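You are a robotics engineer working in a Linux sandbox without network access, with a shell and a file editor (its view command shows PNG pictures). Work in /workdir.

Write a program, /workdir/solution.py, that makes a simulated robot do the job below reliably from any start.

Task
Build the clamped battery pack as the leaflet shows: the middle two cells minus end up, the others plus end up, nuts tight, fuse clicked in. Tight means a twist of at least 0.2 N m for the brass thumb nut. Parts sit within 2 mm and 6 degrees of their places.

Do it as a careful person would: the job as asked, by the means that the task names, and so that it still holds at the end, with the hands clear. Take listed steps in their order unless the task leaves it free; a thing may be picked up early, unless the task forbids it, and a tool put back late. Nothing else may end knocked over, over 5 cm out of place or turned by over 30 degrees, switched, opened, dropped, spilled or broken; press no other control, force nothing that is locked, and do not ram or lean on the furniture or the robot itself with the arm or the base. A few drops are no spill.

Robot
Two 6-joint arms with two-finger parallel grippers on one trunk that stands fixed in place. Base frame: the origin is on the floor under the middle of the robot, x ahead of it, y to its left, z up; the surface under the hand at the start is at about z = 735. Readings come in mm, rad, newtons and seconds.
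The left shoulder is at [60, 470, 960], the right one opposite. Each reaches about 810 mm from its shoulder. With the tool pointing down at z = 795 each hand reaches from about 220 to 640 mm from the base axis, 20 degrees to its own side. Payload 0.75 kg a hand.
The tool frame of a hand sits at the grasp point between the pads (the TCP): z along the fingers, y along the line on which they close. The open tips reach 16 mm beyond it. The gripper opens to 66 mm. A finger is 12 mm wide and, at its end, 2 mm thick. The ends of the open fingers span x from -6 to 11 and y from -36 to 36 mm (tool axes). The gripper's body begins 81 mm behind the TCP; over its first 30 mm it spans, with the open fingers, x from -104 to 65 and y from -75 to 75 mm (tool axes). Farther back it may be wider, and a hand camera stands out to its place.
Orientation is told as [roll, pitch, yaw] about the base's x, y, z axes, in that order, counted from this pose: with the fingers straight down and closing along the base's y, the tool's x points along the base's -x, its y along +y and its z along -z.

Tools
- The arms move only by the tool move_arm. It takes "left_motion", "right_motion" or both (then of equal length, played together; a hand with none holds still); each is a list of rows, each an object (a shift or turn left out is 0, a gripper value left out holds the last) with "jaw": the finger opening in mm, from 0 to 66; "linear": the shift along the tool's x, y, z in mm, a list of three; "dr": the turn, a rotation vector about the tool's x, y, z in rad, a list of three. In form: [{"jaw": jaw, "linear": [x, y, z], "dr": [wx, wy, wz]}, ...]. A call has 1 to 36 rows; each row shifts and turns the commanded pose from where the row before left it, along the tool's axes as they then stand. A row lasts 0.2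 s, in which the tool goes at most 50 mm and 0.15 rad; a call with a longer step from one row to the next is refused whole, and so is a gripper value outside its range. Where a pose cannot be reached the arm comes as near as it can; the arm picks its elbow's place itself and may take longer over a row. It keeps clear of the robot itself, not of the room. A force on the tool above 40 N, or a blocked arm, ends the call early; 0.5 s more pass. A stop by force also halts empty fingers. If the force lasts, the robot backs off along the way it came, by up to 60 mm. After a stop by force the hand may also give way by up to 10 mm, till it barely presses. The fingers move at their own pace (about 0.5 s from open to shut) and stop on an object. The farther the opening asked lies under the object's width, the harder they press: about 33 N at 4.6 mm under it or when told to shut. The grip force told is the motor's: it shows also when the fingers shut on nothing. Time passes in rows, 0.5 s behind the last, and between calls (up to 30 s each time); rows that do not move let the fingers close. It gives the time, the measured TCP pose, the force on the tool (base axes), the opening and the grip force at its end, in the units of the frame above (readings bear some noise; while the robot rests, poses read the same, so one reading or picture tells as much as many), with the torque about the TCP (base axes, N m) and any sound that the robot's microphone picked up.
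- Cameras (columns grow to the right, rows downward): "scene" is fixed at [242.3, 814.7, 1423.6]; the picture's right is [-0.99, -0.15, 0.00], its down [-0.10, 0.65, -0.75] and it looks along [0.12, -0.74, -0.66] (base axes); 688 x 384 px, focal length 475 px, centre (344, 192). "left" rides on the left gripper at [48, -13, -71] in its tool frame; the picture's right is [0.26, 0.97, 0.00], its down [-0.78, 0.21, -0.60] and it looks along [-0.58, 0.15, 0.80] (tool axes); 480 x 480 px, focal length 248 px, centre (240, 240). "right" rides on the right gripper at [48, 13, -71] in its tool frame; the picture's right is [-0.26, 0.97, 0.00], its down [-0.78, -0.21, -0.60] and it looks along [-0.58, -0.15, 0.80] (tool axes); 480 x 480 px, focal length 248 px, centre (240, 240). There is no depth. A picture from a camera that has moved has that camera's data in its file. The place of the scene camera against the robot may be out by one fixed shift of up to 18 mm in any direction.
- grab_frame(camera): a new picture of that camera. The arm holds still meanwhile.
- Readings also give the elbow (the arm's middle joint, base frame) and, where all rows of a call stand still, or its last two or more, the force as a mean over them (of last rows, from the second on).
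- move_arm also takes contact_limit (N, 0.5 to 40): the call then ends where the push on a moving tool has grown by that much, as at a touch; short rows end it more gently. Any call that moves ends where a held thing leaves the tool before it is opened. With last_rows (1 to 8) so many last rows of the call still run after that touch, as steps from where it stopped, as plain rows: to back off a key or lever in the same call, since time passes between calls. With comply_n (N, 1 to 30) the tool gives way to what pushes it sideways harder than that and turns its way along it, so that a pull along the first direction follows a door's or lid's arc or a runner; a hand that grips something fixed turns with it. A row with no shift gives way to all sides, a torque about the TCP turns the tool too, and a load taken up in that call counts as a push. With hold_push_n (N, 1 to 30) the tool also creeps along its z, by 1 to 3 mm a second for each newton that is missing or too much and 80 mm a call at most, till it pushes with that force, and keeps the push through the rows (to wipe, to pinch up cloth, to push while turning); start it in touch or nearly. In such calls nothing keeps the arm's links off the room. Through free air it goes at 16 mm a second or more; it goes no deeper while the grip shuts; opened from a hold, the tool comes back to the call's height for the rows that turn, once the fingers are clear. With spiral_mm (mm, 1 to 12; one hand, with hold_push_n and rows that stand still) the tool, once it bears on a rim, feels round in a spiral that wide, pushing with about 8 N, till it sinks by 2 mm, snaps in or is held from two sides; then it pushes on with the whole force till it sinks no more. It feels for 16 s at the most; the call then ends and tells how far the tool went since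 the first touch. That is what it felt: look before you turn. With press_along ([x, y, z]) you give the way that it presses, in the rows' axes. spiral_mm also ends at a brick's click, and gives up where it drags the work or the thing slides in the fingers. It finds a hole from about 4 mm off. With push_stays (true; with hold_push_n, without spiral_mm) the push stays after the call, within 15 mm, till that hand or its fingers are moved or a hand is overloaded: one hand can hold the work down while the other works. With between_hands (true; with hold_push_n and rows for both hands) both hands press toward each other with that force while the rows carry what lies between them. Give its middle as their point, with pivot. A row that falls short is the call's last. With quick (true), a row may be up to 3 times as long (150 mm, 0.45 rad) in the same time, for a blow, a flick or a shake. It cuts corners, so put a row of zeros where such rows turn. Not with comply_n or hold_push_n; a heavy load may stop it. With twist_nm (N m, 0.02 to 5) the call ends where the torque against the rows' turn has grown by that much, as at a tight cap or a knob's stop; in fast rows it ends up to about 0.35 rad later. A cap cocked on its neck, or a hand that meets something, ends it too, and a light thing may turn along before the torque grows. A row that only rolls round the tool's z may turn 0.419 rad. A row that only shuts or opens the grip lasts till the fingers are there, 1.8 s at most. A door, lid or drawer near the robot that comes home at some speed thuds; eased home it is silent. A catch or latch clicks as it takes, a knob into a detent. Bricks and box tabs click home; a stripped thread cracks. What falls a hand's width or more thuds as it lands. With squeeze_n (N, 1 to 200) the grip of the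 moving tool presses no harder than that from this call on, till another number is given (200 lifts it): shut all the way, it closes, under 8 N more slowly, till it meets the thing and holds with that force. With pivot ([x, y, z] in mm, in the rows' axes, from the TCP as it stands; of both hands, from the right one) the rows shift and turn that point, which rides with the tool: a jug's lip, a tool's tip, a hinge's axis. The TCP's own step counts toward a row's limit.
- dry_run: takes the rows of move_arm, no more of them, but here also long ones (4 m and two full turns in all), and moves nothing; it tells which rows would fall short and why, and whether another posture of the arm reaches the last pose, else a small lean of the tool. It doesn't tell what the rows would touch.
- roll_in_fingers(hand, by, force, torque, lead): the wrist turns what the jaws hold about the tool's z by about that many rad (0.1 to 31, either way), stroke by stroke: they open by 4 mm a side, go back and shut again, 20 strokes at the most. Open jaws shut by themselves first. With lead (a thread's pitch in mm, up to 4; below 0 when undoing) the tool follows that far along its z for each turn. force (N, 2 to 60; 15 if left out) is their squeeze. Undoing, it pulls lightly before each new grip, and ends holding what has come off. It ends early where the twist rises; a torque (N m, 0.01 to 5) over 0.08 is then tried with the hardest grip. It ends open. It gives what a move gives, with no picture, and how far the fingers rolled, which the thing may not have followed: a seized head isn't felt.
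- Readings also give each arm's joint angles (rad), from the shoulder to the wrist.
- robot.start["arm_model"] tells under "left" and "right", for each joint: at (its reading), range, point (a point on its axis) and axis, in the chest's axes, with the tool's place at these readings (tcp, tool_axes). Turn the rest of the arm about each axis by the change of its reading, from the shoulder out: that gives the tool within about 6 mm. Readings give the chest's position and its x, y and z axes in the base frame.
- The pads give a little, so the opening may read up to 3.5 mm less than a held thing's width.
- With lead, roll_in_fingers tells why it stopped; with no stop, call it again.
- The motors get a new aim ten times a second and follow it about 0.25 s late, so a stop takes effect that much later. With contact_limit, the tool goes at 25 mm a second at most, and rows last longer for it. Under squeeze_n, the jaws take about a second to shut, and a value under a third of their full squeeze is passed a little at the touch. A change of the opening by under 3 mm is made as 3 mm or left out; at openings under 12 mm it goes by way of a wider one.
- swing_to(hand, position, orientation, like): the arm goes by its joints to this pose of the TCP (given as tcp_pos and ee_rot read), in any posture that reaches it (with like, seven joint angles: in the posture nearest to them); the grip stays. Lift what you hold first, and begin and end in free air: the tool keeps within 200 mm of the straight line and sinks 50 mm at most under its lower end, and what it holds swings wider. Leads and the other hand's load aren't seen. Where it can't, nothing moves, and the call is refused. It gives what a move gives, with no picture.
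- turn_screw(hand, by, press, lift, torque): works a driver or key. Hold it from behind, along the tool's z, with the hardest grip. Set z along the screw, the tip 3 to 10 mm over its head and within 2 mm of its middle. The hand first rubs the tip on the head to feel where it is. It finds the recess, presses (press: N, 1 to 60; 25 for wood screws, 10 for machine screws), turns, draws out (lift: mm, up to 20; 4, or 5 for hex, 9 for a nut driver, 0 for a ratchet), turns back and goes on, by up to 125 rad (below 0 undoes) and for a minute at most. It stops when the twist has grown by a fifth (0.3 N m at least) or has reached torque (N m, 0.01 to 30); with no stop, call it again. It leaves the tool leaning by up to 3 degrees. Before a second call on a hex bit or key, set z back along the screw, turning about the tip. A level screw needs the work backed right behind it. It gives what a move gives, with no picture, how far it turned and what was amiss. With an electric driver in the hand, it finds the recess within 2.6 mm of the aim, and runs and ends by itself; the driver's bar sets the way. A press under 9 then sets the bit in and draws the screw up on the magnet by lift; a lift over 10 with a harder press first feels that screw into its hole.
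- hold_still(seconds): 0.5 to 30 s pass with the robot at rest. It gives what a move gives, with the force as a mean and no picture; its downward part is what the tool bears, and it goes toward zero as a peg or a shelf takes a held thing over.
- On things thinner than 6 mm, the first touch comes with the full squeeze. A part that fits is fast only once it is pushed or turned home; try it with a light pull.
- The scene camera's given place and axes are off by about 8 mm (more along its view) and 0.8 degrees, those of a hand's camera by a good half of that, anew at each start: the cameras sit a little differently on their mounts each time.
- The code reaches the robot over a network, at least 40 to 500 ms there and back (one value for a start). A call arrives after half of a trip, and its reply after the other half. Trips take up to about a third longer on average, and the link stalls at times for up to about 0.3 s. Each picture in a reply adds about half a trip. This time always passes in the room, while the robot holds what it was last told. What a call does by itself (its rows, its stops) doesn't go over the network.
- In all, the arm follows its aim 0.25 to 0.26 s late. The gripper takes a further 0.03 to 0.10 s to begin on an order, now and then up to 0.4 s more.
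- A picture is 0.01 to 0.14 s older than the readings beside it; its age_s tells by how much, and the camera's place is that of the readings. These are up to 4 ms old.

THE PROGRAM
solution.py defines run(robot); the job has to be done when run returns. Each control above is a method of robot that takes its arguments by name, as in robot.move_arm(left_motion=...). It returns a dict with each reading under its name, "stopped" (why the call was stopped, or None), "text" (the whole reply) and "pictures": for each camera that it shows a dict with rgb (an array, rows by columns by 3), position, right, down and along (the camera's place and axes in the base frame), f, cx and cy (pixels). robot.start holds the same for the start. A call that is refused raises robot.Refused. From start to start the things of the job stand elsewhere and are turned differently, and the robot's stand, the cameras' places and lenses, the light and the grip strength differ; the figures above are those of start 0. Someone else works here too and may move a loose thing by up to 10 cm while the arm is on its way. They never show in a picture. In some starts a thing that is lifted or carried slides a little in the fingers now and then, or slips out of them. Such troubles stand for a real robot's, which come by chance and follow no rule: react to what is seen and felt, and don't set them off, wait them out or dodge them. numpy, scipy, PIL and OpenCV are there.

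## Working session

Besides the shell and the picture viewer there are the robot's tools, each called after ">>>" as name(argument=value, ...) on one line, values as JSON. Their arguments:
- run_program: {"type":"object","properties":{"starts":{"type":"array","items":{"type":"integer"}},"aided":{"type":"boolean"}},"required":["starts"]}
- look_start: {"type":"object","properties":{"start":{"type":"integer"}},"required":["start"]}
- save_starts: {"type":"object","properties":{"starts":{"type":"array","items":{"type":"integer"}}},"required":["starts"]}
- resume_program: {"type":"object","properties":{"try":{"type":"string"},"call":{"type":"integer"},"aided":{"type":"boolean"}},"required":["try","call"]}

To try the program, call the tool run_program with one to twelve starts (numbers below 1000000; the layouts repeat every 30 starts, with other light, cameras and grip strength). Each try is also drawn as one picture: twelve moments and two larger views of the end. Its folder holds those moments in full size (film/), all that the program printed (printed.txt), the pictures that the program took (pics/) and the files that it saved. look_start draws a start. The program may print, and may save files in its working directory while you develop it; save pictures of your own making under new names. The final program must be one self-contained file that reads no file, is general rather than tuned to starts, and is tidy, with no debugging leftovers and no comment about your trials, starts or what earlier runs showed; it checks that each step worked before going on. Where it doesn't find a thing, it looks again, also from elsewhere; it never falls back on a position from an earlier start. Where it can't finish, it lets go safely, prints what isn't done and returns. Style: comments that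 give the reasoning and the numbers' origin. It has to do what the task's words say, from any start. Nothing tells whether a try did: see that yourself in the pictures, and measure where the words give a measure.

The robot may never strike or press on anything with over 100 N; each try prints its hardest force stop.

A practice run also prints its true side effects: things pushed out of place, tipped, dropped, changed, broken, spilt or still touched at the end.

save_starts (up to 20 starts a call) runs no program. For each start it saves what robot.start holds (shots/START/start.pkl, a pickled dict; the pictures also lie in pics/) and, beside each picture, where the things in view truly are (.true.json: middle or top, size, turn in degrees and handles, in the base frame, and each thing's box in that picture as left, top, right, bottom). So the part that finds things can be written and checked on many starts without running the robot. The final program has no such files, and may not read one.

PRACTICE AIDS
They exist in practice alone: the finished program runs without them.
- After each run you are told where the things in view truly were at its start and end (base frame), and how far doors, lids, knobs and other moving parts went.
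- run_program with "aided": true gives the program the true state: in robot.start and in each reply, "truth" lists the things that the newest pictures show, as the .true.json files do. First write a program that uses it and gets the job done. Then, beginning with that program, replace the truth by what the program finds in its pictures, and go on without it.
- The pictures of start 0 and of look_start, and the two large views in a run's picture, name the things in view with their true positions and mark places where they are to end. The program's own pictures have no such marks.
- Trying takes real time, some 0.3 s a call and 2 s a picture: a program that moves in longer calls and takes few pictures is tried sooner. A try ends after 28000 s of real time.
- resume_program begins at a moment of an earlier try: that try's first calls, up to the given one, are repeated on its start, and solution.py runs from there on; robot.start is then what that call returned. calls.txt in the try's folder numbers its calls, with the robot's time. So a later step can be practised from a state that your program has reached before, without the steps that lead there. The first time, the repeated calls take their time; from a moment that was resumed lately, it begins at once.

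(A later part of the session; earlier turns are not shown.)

View /workdir/v/a.png

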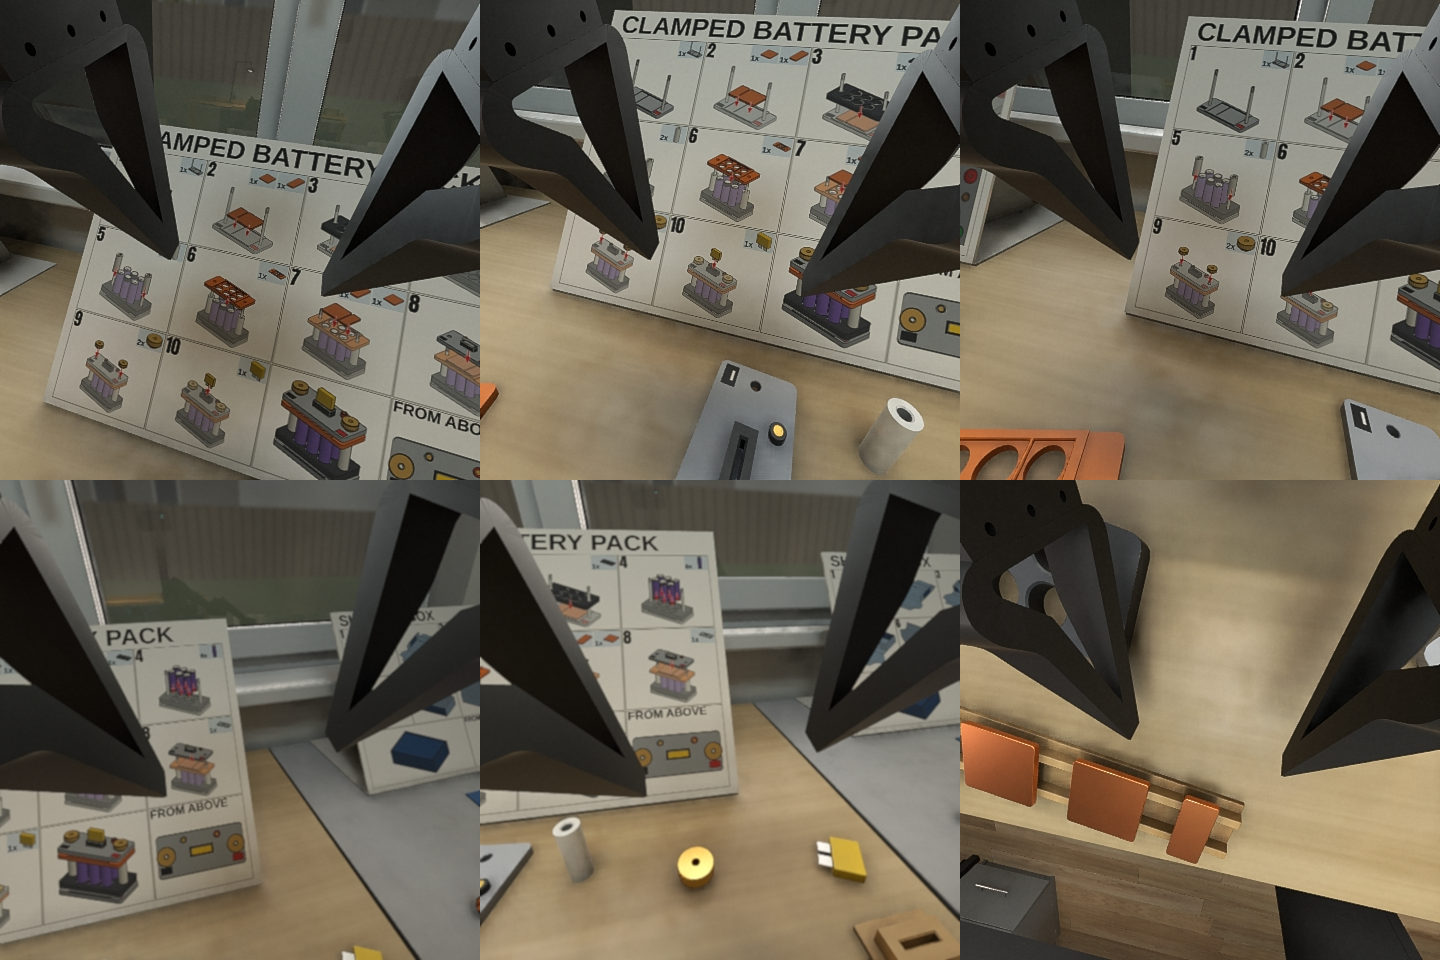

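```bash
cd /workdir; cat > head.py <<'EOF'
import numpy as np, time, pickle, math
from scipy.spatial.transform import Rotation as Rot
R0=np.diag([-1.,1,-1])
def rpy2R(r): return Rot.from_euler('xyz',r).as_matrix()@R0
def R2rpy(R): return Rot.from_matrix(R@R0).as_euler('xyz')
def rx(a): c,s=math.cos(a),math.sin(a); return np.array([[1,0,0],[0,c,-s],[0,s,c]])
def ry(a): c,s=math.cos(a),math.sin(a); return np.array([[c,0,s],[0,1,0],[-s,0,c]])
def rz(a): c,s=math.cos(a),math.sin(a); return np.array([[c,-s,0],[s,c,0],[0,0,1]])
TOOL=np.array([[0,0,1],[0,1,0],[-1,0,0.]])
LO=np.array([-3.05,-1.81,0.04,-3.05,-1.83,-2.95]);HI=np.array([3.05,1.22,3.1,3.05,2.19,2.95])
def fk(q,side):
    s=1 if side=='left' else -1
    R=rz(-s*q[0])@ry(q[1]); el=np.array([60,s*470,960.])+R@[60,0,300]
    R=R@ry(q[2]-np.pi/2); p=el+R[:,0]*300
    R=R@rx(-s*q[3])@ry(q[4])@rx(-s*q[5])
    return p+R[:,0]*199.8,R@TOOL,el
def ik(p,R,side):
    s=1 if side=='left' else -1
    w=p-199.8*R[:,2]-[60,s*470,960]
    a=math.atan2(w[1],w[0]); r=math.hypot(w[0],w[1]); d=math.hypot(r,w[2]); l1=math.hypot(60,300)
    if d>l1+300-3: return None
    A=math.acos((l1*l1+d*d-300**2)/(2*l1*d)); B=math.acos((l1*l1+300**2-d*d)/(2*l1*300))
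    off=math.atan2(60,300)
    q1=np.pi/2-(math.atan2(w[2],r)+A)-off; q2=np.pi-B+off
    M=(rz(a)@ry(q1+q2-np.pi/2)).T@R@TOOL.T
    q4=math.acos(np.clip(M[0,0],-1,1)); r3=math.atan2(M[1,0],-M[2,0]); r5=math.atan2(M[0,1],M[0,2])
    q=np.array([-s*a,q1,q2,-s*r3,q4,-s*r5])
    if (q<LO).any() or (q>HI).any(): return None
    return q
def meas_q(o,side):
    q=np.array(o[side+'_joint angles'])[[0,1,3,4,5,6]]; q0=q.copy()
    def res(q):
        p,R,el=fk(q,side)
        return np.r_[(p-o[side+'_tcp_pos'])/.1,(el-o[side+'_elbow'])/.1,(q-q0)/.0007,Rot.from_matrix(R.T@rpy2R(o[side+'_ee_rot'])).as_rotvec()/.0007]
    r=res(q);J=np.array([(res(q+e*1e-5)-r)/1e-5 for e in np.eye(6)]).T
    return q-np.linalg.lstsq(J,r,rcond=None)[0]
def extra(o): return [l for l in o['text'].split('\n') if not any(l.startswith(k) for k in ('t:','left_','right_','chest','left joints allow','right joints allow','stops so'))]
class Arm:
    def __init__(s,robot,side):
        s.r=robot;s.side=side;s.last=robot.start
        s.p=np.array(robot.start[side+'_tcp_pos']);s.R=rpy2R(robot.start[side+'_ee_rot'])
    def rows(s,poses):
        rows=[];p,R=s.p,s.R
        for p1,R1 in poses:
            rows.append({'linear':[float(x) for x in R.T@(p1-p)],'dr':[float(x) for x in Rot.from_matrix(R.T@R1).as_rotvec()]});p,R=p1,R1
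        return rows
    def go(s,p,R,v=30,w=.12,hold=0,**k):
        p=np.array(p,float)
        d=p-s.p; rv=Rot.from_matrix(s.R.T@R).as_rotvec()
        n=int(max(1,np.ceil(np.linalg.norm(d)/v),np.ceil(np.linalg.norm(rv)/w)))
        poses=[(s.p+d*(i+1)/n,s.R@Rot.from_rotvec(rv*(i+1)/n).as_matrix()) for i in range(n)]
        if any(ik(*x,s.side) is None for x in poses): print('UNREACH',s.side,p.round(),R2rpy(R).round(2)); return None
        return s.play(poses+poses[-1:]*hold,**k)
    def play(s,poses,**k):
        o=s.r.move_arm(**{s.side+'_motion':s.rows(poses)},**k)
        s.p,s.R=poses[-1];s.last=o
        if extra(o): print(s.side,s.p.round(1),extra(o))
        if o['stopped'] or 'out of reach' in o['text']:
            s.p=np.array(o[s.side+'_tcp_pos']);s.R=rpy2R(o[s.side+'_ee_rot'])
        return o
LOG=[]
def shot(robot,A,tag):
    g=robot.grab_frame(camera=A.side); p=g['pictures'][A.side]
    LOG.append((tag,A.side,p,{k:v for k,v in A.last.items() if k not in('pictures','truth')},(A.p,A.R)))
EOF
cat head.py > solution.py; cat >> solution.py <<'EOF'
def run(robot):
    L=Arm(robot,'left');Rr=Arm(robot,'right')
    Rr.go([330,-350,1050],rpy2R([0,0,0]))
    def views(A,c,tag,h,yaws=(0,),pit=(0.6,0),back=25):
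        for yw in yaws:
          for pt in pit:
            R=rpy2R([0,pt,yw]); sg=1 if A.side=='left' else -1
            al=R@np.array([-.58,.15*sg,.8]); 
            p=np.array(c)-al*h/abs(al[2])+R@np.array([-back,0,0]); p[2]=c[2]+h
            if A.go(p,R,hold=1): shot(robot,A,tag)
    L.go([450,330,900],rpy2R([0,0,0]))
    views(L,[534,332,744],'upper',55,(0,0.8,-0.8),(0.4,0))
    views(L,[411,349,747],'lower',55,(-0.8,0,.8),(0.4,0))
    views(L,[296,330,751],'plates',45,(0,-1.5),(0.3,0))
    L.go([350,250,920],rpy2R([0,0,0]))
    views(L,[447,146,743],'base',135,(0,0.8,-.8,-1.5),(0.3,0))
    L.go([430,146,900],rpy2R([0,0.,0.17]))
    for x,z,pt in((440,800,0),(440,780,0),(450,780,.3)):
        if L.go([x,146,z],rpy2R([0,pt,0.17]),hold=1):shot(robot,L,'base')
    L.go([440,146,900],rpy2R([0,0.0,0.17]))
    L.go([520,141,900],rpy2R([0,-0.2,-0.5]))
    views(L,[567,121,744],'term',65,(-.5,-1.2,0.2),(-0.15,-0.4))
    L.go([560,200,900],rpy2R([0,-.5,0]))
    for y,z in ((170,960),(170,860),(100,880)):
        L.go([660,y,z],rpy2R([0,-.95,-.55]),hold=1);shot(robot,L,'leaf')
    L.go([560,200,950],rpy2R([0,-.5,0]))
    L.go([350,400,1050],rpy2R([0,0,0]))
    Rr.go([520,-180,900],rpy2R([0,0,0]))
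    views(Rr,[564,-155,738],'fuse',40,(0,1.0,-1),(0.2,0,-0.4),10)
    views(Rr,[505,-165,745],'holder',40,(0,),(0.4,0),10)
    Rr.go([520,-100,880],rpy2R([0,-.1,0]))
    views(Rr,[575,-43,744],'nut',40,(0.6,),(-.2,-0.5,-.8),10)
    Rr.go([500,-100,900],rpy2R([0,-.1,0]))
    views(Rr,[464,-44,781],'sleeve',45,(0.5,),(0.1,-.3),10)
    Rr.go([400,-100,900],rpy2R([0,0,0]))
    views(Rr,[342,-100,804],'cells',55,(0,1),(0.4,0,-.4))
    Rr.go([420,-250,850],rpy2R([0,0,0]))
    for j in (66,50,30,18,8,0):
        Rr.last=robot.move_arm(right_motion=[{'jaw':j}]); shot(robot,Rr,'jaw')
    pickle.dump(LOG,open('log.pkl','wb'))
EOF
python3 -c "
from head import *
L=pickle.load(open('runs/005_start0/log.pkl','rb'))
for tag,side,p,o in L[::6]:
    q=meas_q(o,side); print((ik(*fk(q,side)[:2],side)-q).round(5),(fk(q,side)[0]-o[side+'_tcp_pos']).round(2))
"
```

```text
Traceback (most recent call last):
  File "<string>", line 5, in <module>
    q=meas_q(o,side); print((ik(*fk(q,side)[:2],side)-q).round(5),(fk(q,side)[0]-o[side+'_tcp_pos']).round(2))
                             ~~~~~~~~~~~~~~~~~~~~~~~~^~
TypeError: unsupported operand type(s) for -: 'NoneType' and 'float'
```

>>> run_program(starts=[0])

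```text
start 0: the program ran to its end; ended at 193 s after 130 calls; force stops 0; side effects: none; picture: runs/006_start0/film.png
truly, at the start (base frame, mm): pack base middle [447.0, 146.0, 786.0], turned -80.0 degrees; narrow copper plate middle [309.0, 413.0, 749.0], turned -99.0 degrees; wide copper plate middle [301.0, 363.0, 749.0], turned -99.0 degrees; wide copper plate middle [291.0, 296.0, 749.0], turned -99.0 degrees; narrow copper plate middle [283.0, 243.0, 749.0], turned -99.0 degrees; lower cell frame middle [411.0, 349.0, 741.0], turned -101.0 degrees; pack cell middle [296.0, -1.0, 767.0], turned -105.0 degrees; pack cell middle [362.0, -98.0, 771.0], turned -83.0 degrees; pack cell middle [325.0, -144.0, 771.0], turned -83.0 degrees; pack cell middle [357.0, -56.0, 771.0], turned -83.0 degrees; pack cell middle [320.0, -103.0, 771.0], turned -83.0 degrees; pack cell middle [367.0, -139.0, 771.0], turned -83.0 degrees; spacer sleeve middle [464.0, -44.0, 758.0], turned 15.0 degrees; spacer sleeve middle [595.0, 41.0, 758.0], turned -118.0 degrees; upper cell frame middle [534.0, 332.0, 740.0], turned -77.0 degrees; terminal plate middle [567.0, 121.0, 744.0], turned 172.0 degrees
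truly, at the end (base frame, mm): pack base middle [446.0, 147.0, 786.0], turned -83.0 degrees; narrow copper plate middle [309.0, 413.0, 749.0], turned -99.0 degrees; wide copper plate middle [301.0, 363.0, 749.0], turned -99.0 degrees; wide copper plate middle [291.0, 296.0, 749.0], turned -99.0 degrees; narrow copper plate middle [283.0, 243.0, 749.0], turned -99.0 degrees; lower cell frame middle [407.0, 290.0, 741.0], turned -100.0 degrees; pack cell middle [296.0, -1.0, 767.0], turned -105.0 degrees; pack cell middle [258.0, -148.0, 771.0], turned -75.0 degrees; pack cell middle [232.0, -202.0, 771.0], turned -71.0 degrees; pack cell middle [244.0, -109.0, 771.0], turned -68.0 degrees; pack cell middle [218.0, -163.0, 771.0], turned -70.0 degrees; pack cell middle [272.0, -188.0, 771.0], turned -68.0 degrees; spacer sleeve middle [418.0, -69.0, 743.0], turned -54.0 degrees; spacer sleeve middle [595.0, 41.0, 758.0], turned -118.0 degrees; upper cell frame middle [534.0, 332.0, 740.0], turned -77.0 degrees; terminal plate middle [567.0, 121.0, 744.0], turned 172.0 degrees
UNREACH right [ 556. -148.  778.] [0.  0.2 0. ]
UNREACH right [ 554. -158.  778.] [0.  0.2 1. ]
UNREACH right [ 565. -144.  778.] [-0.   0.2 -1. ]
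UNREACH right [ 560. -135.  778.] [ 0.  0. -1.]
UNREACH right [ 543. -101.  778.] [-0.  -0.4 -1. ]
UNREACH right [ 505. -159.  785.] [0.  0.4 0. ]
```

```bash
cd /workdir; cat > mont.py <<'EOF'
import sys,pickle
from PIL import Image,ImageDraw
def mont(ims,labels,out='v/a.png',cols=3,size=480):
    rows=(len(ims)+cols-1)//cols
    M=Image.new('RGB',(cols*size,rows*size))
    for i,(im,l) in enumerate(zip(ims,labels)):
        im=im if isinstance(im,Image.Image) else Image.fromarray(im)
        if im.size[0]!=size: im=im.resize((size,int(size*im.size[1]/im.size[0])),Image.LANCZOS)
        ImageDraw.Draw(im).text((4,4),str(l),fill=(0,255,0))
        M.paste(im,((i%cols)*size,(i//cols)*size))
    M.save(out)
if __name__=='__main__':
    L=pickle.load(open(sys.argv[1],'rb')); idx=[int(x) for x in sys.argv[4:]] or range(len(L))
    mont([Image.fromarray(L[i][2]['rgb']).rotate(180) for i in idx],[f'{i} {L[i][0]}' for i in idx],cols=int(sys.argv[2]),size=int(sys.argv[3]))
EOF
python3 mont.py runs/006_start0/log.pkl 9 160
```

```text
(no output)
```

View /workdir/v/a.png

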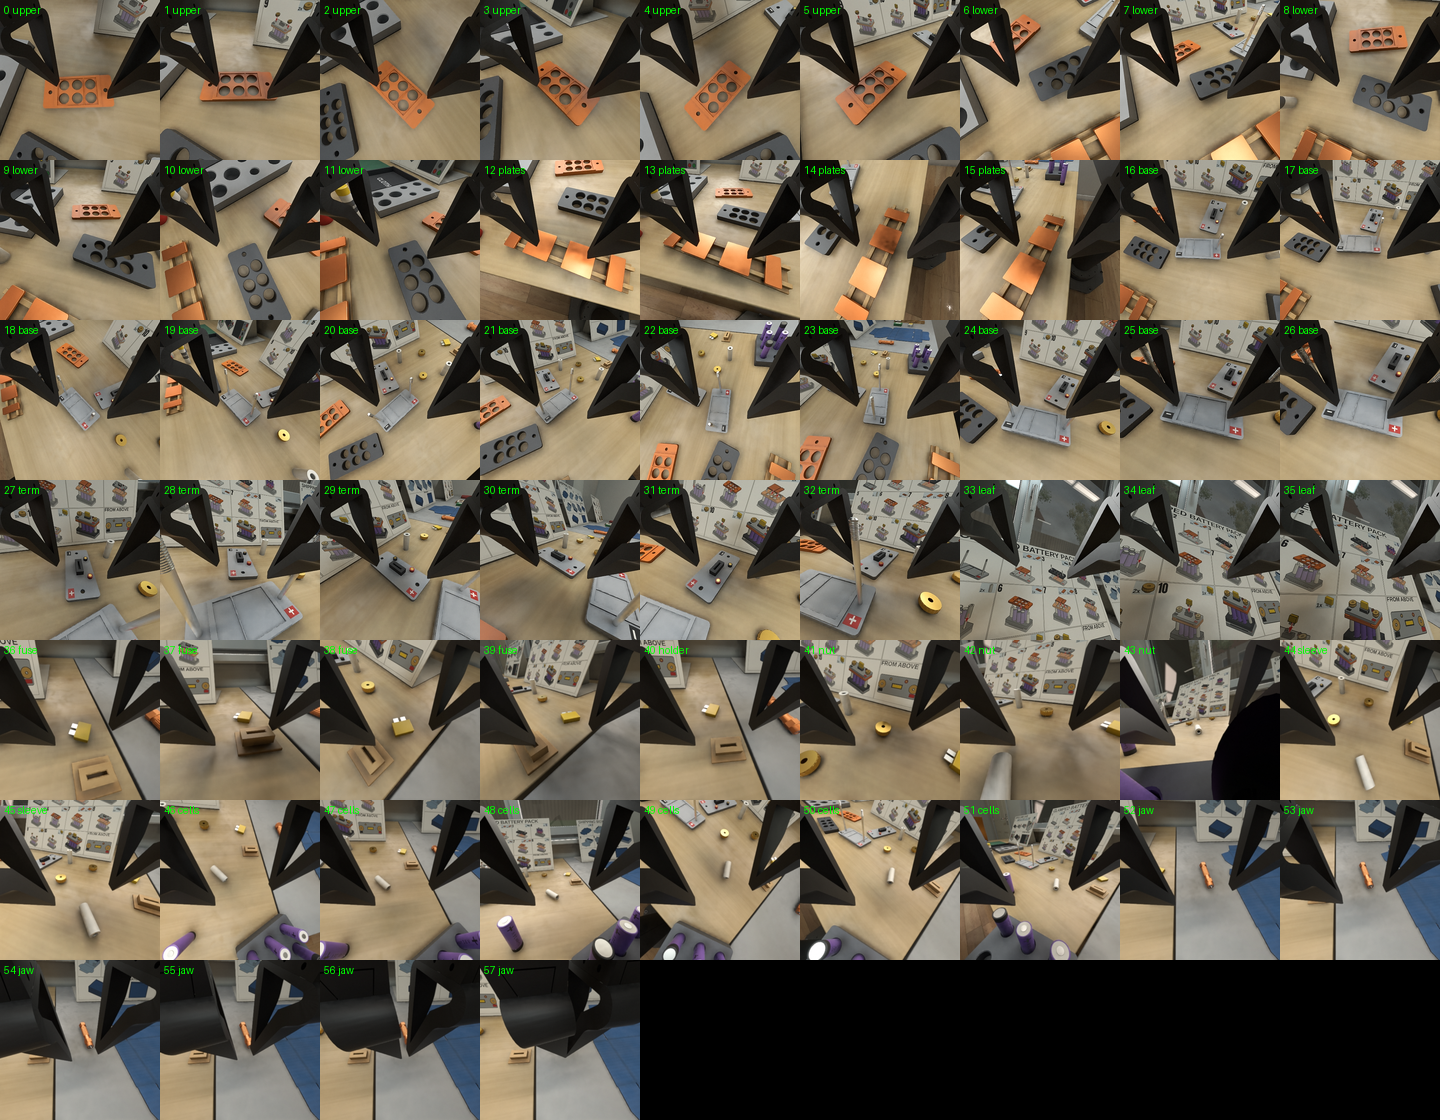

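```bash
cd /workdir; python3 mont.py runs/006_start0/log.pkl 2 720 24 28 2 11; cp v/a.png v/b.png;  python3 mont.py runs/006_start0/log.pkl 2 720 27 36 41 35
```

```text
(no output)
```

View /workdir/v/b.png

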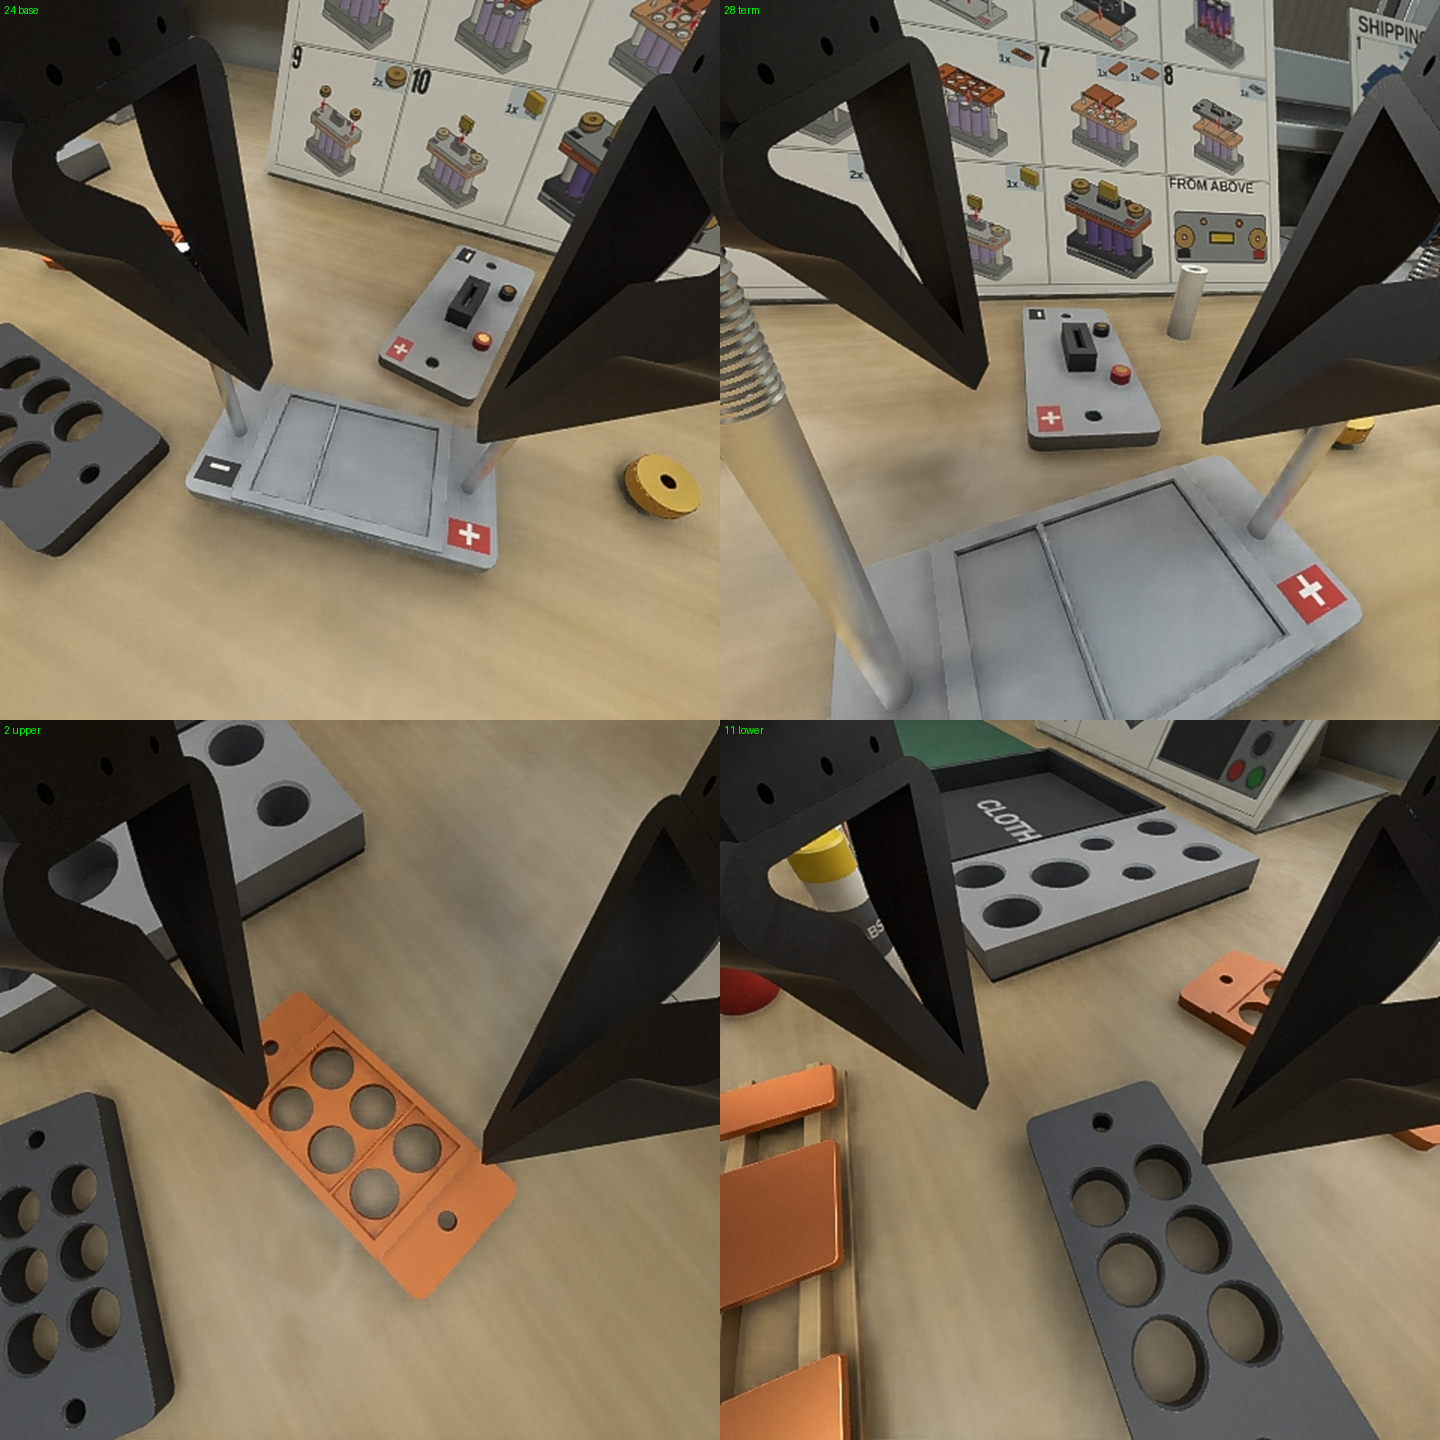

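View /workdir/v/a.png

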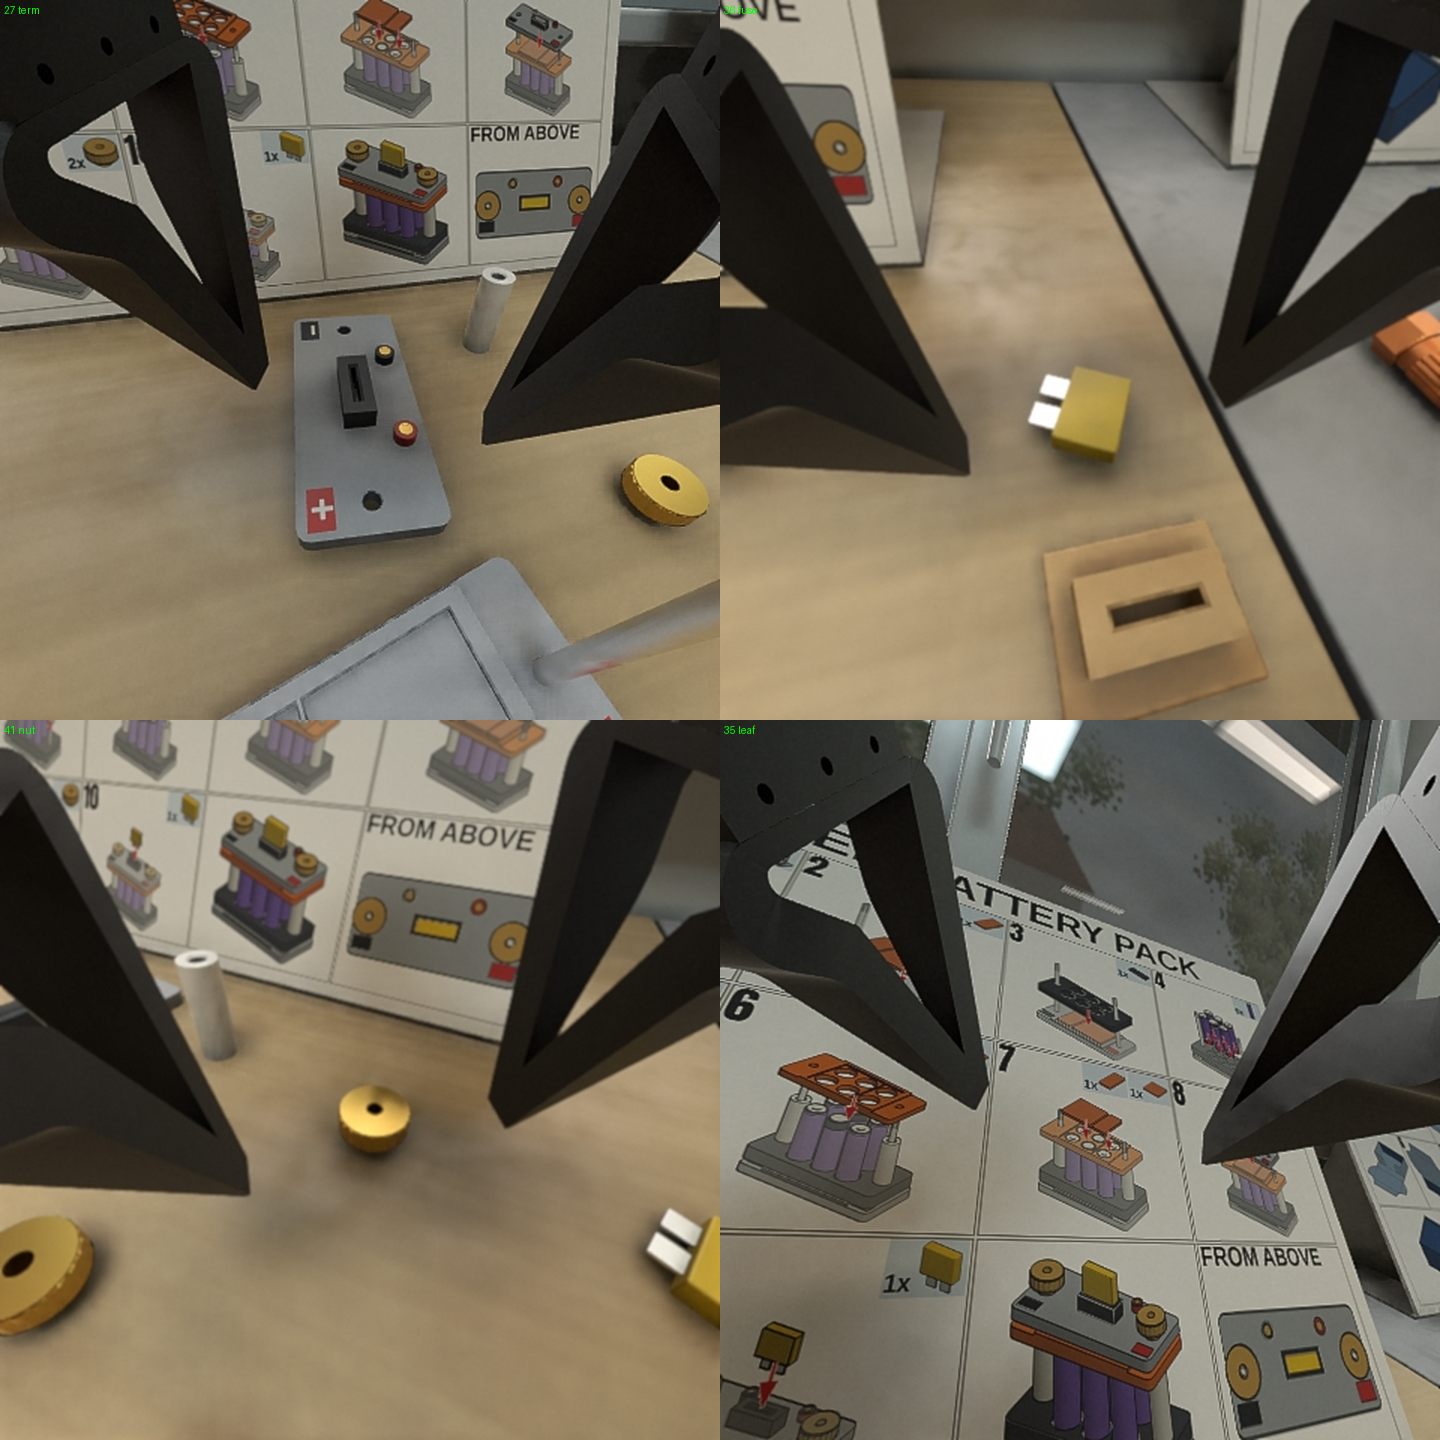

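```bash
cd /workdir; python3 - <<'EOF'
import pickle,numpy as np,cv2
from mont import mont
L=pickle.load(open('runs/006_start0/log.pkl','rb'))
ims=[]
def grid(im,s=2):
    im=(255*(im/255.)**0.5).astype(np.uint8)
    im=cv2.resize(im,None,fx=s,fy=s,interpolation=cv2.INTER_CUBIC)
    for k in range(0,480,40):
        for j in range(0,480,40): cv2.circle(im,(k*s,j*s),1,(255,0,0),-1)
        cv2.putText(im,str(k),(k*s,10),0,.35,(0,0,255));cv2.putText(im,str(k),(0,k*s+4),0,.35,(0,0,255))
    return im
ims=[cv2.resize(grid(L[i][2]['rgb']),(720,720),interpolation=cv2.INTER_AREA) for i in (52,54,55,57)]
mont(ims,['66','30','18','0'],cols=2,size=720)
EOF
```

```text
(no output)
```

View /workdir/v/a.png

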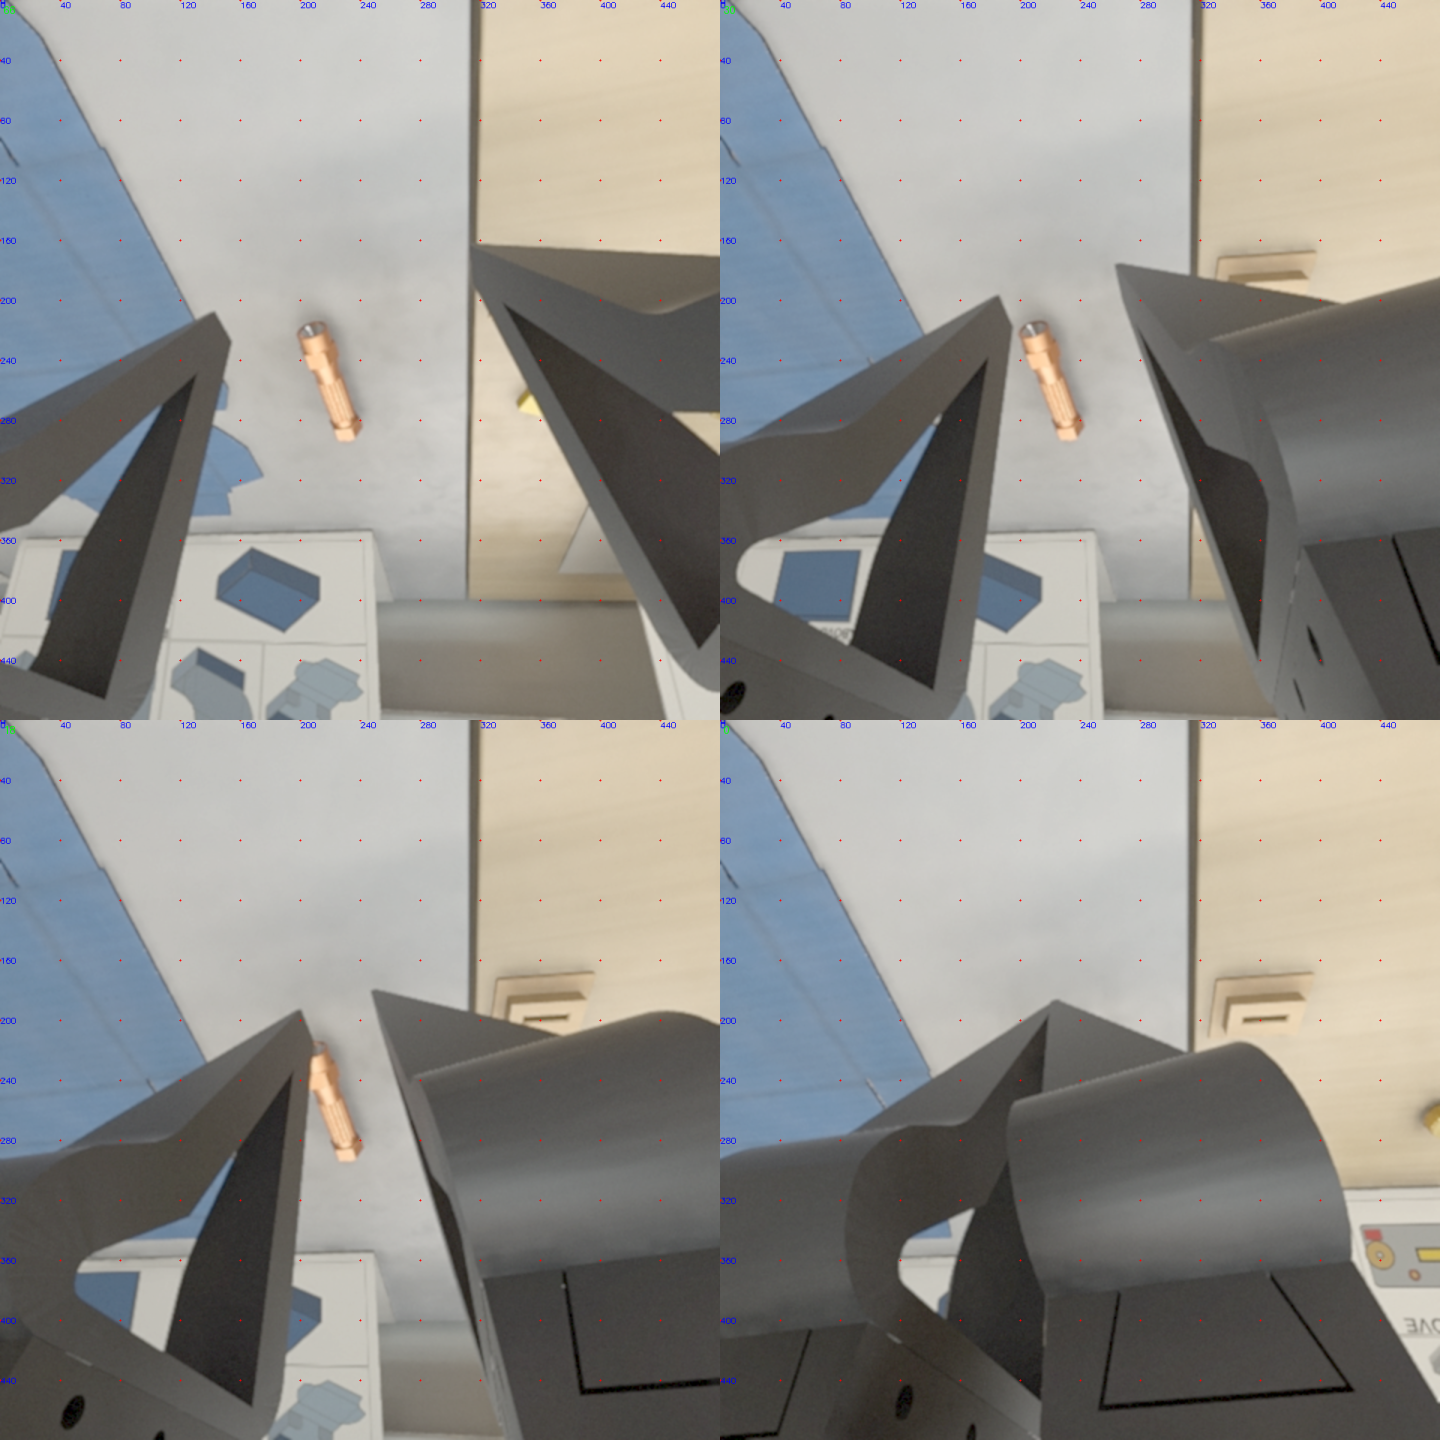

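```bash
cd /workdir
python3 - <<'EOF'
import pickle,numpy as np,cv2
from mont import mont
from head import *
L=pickle.load(open('runs/006_start0/log.pkl','rb'))
def ortho(p,c,yaw,z,s=4,W=170,H=110):
    u,v=np.meshgrid((np.arange(W*s)-W*s/2)/s,(H*s/2-np.arange(H*s))/s)
    P=np.stack([u,v,0*u],-1)@rz(yaw).T+[c[0],c[1],z]-p['position']
    Z=P@p['along']
    return cv2.remap(p['rgb'],(P@p['right']/Z*p['f']+239.5).astype('f4'),(P@p['down']/Z*p['f']+239.5).astype('f4'),cv2.INTER_CUBIC)
ims=[ortho(L[i][2],c,np.radians(y),z) for i,c,y,z in[(2,(534,332),-77,744),(4,(534,332),-77,744),(10,(407,290),-100,747),(24,(447,146),-80,743),(22,(447,146),-80,743),(27,(567,121),172,743)]]
cv2.imwrite('v/a.png',np.vstack([np.hstack(ims[i:i+2]) for i in(0,2,4)])[...,::-1])
EOF
```

```text
(no output)
```

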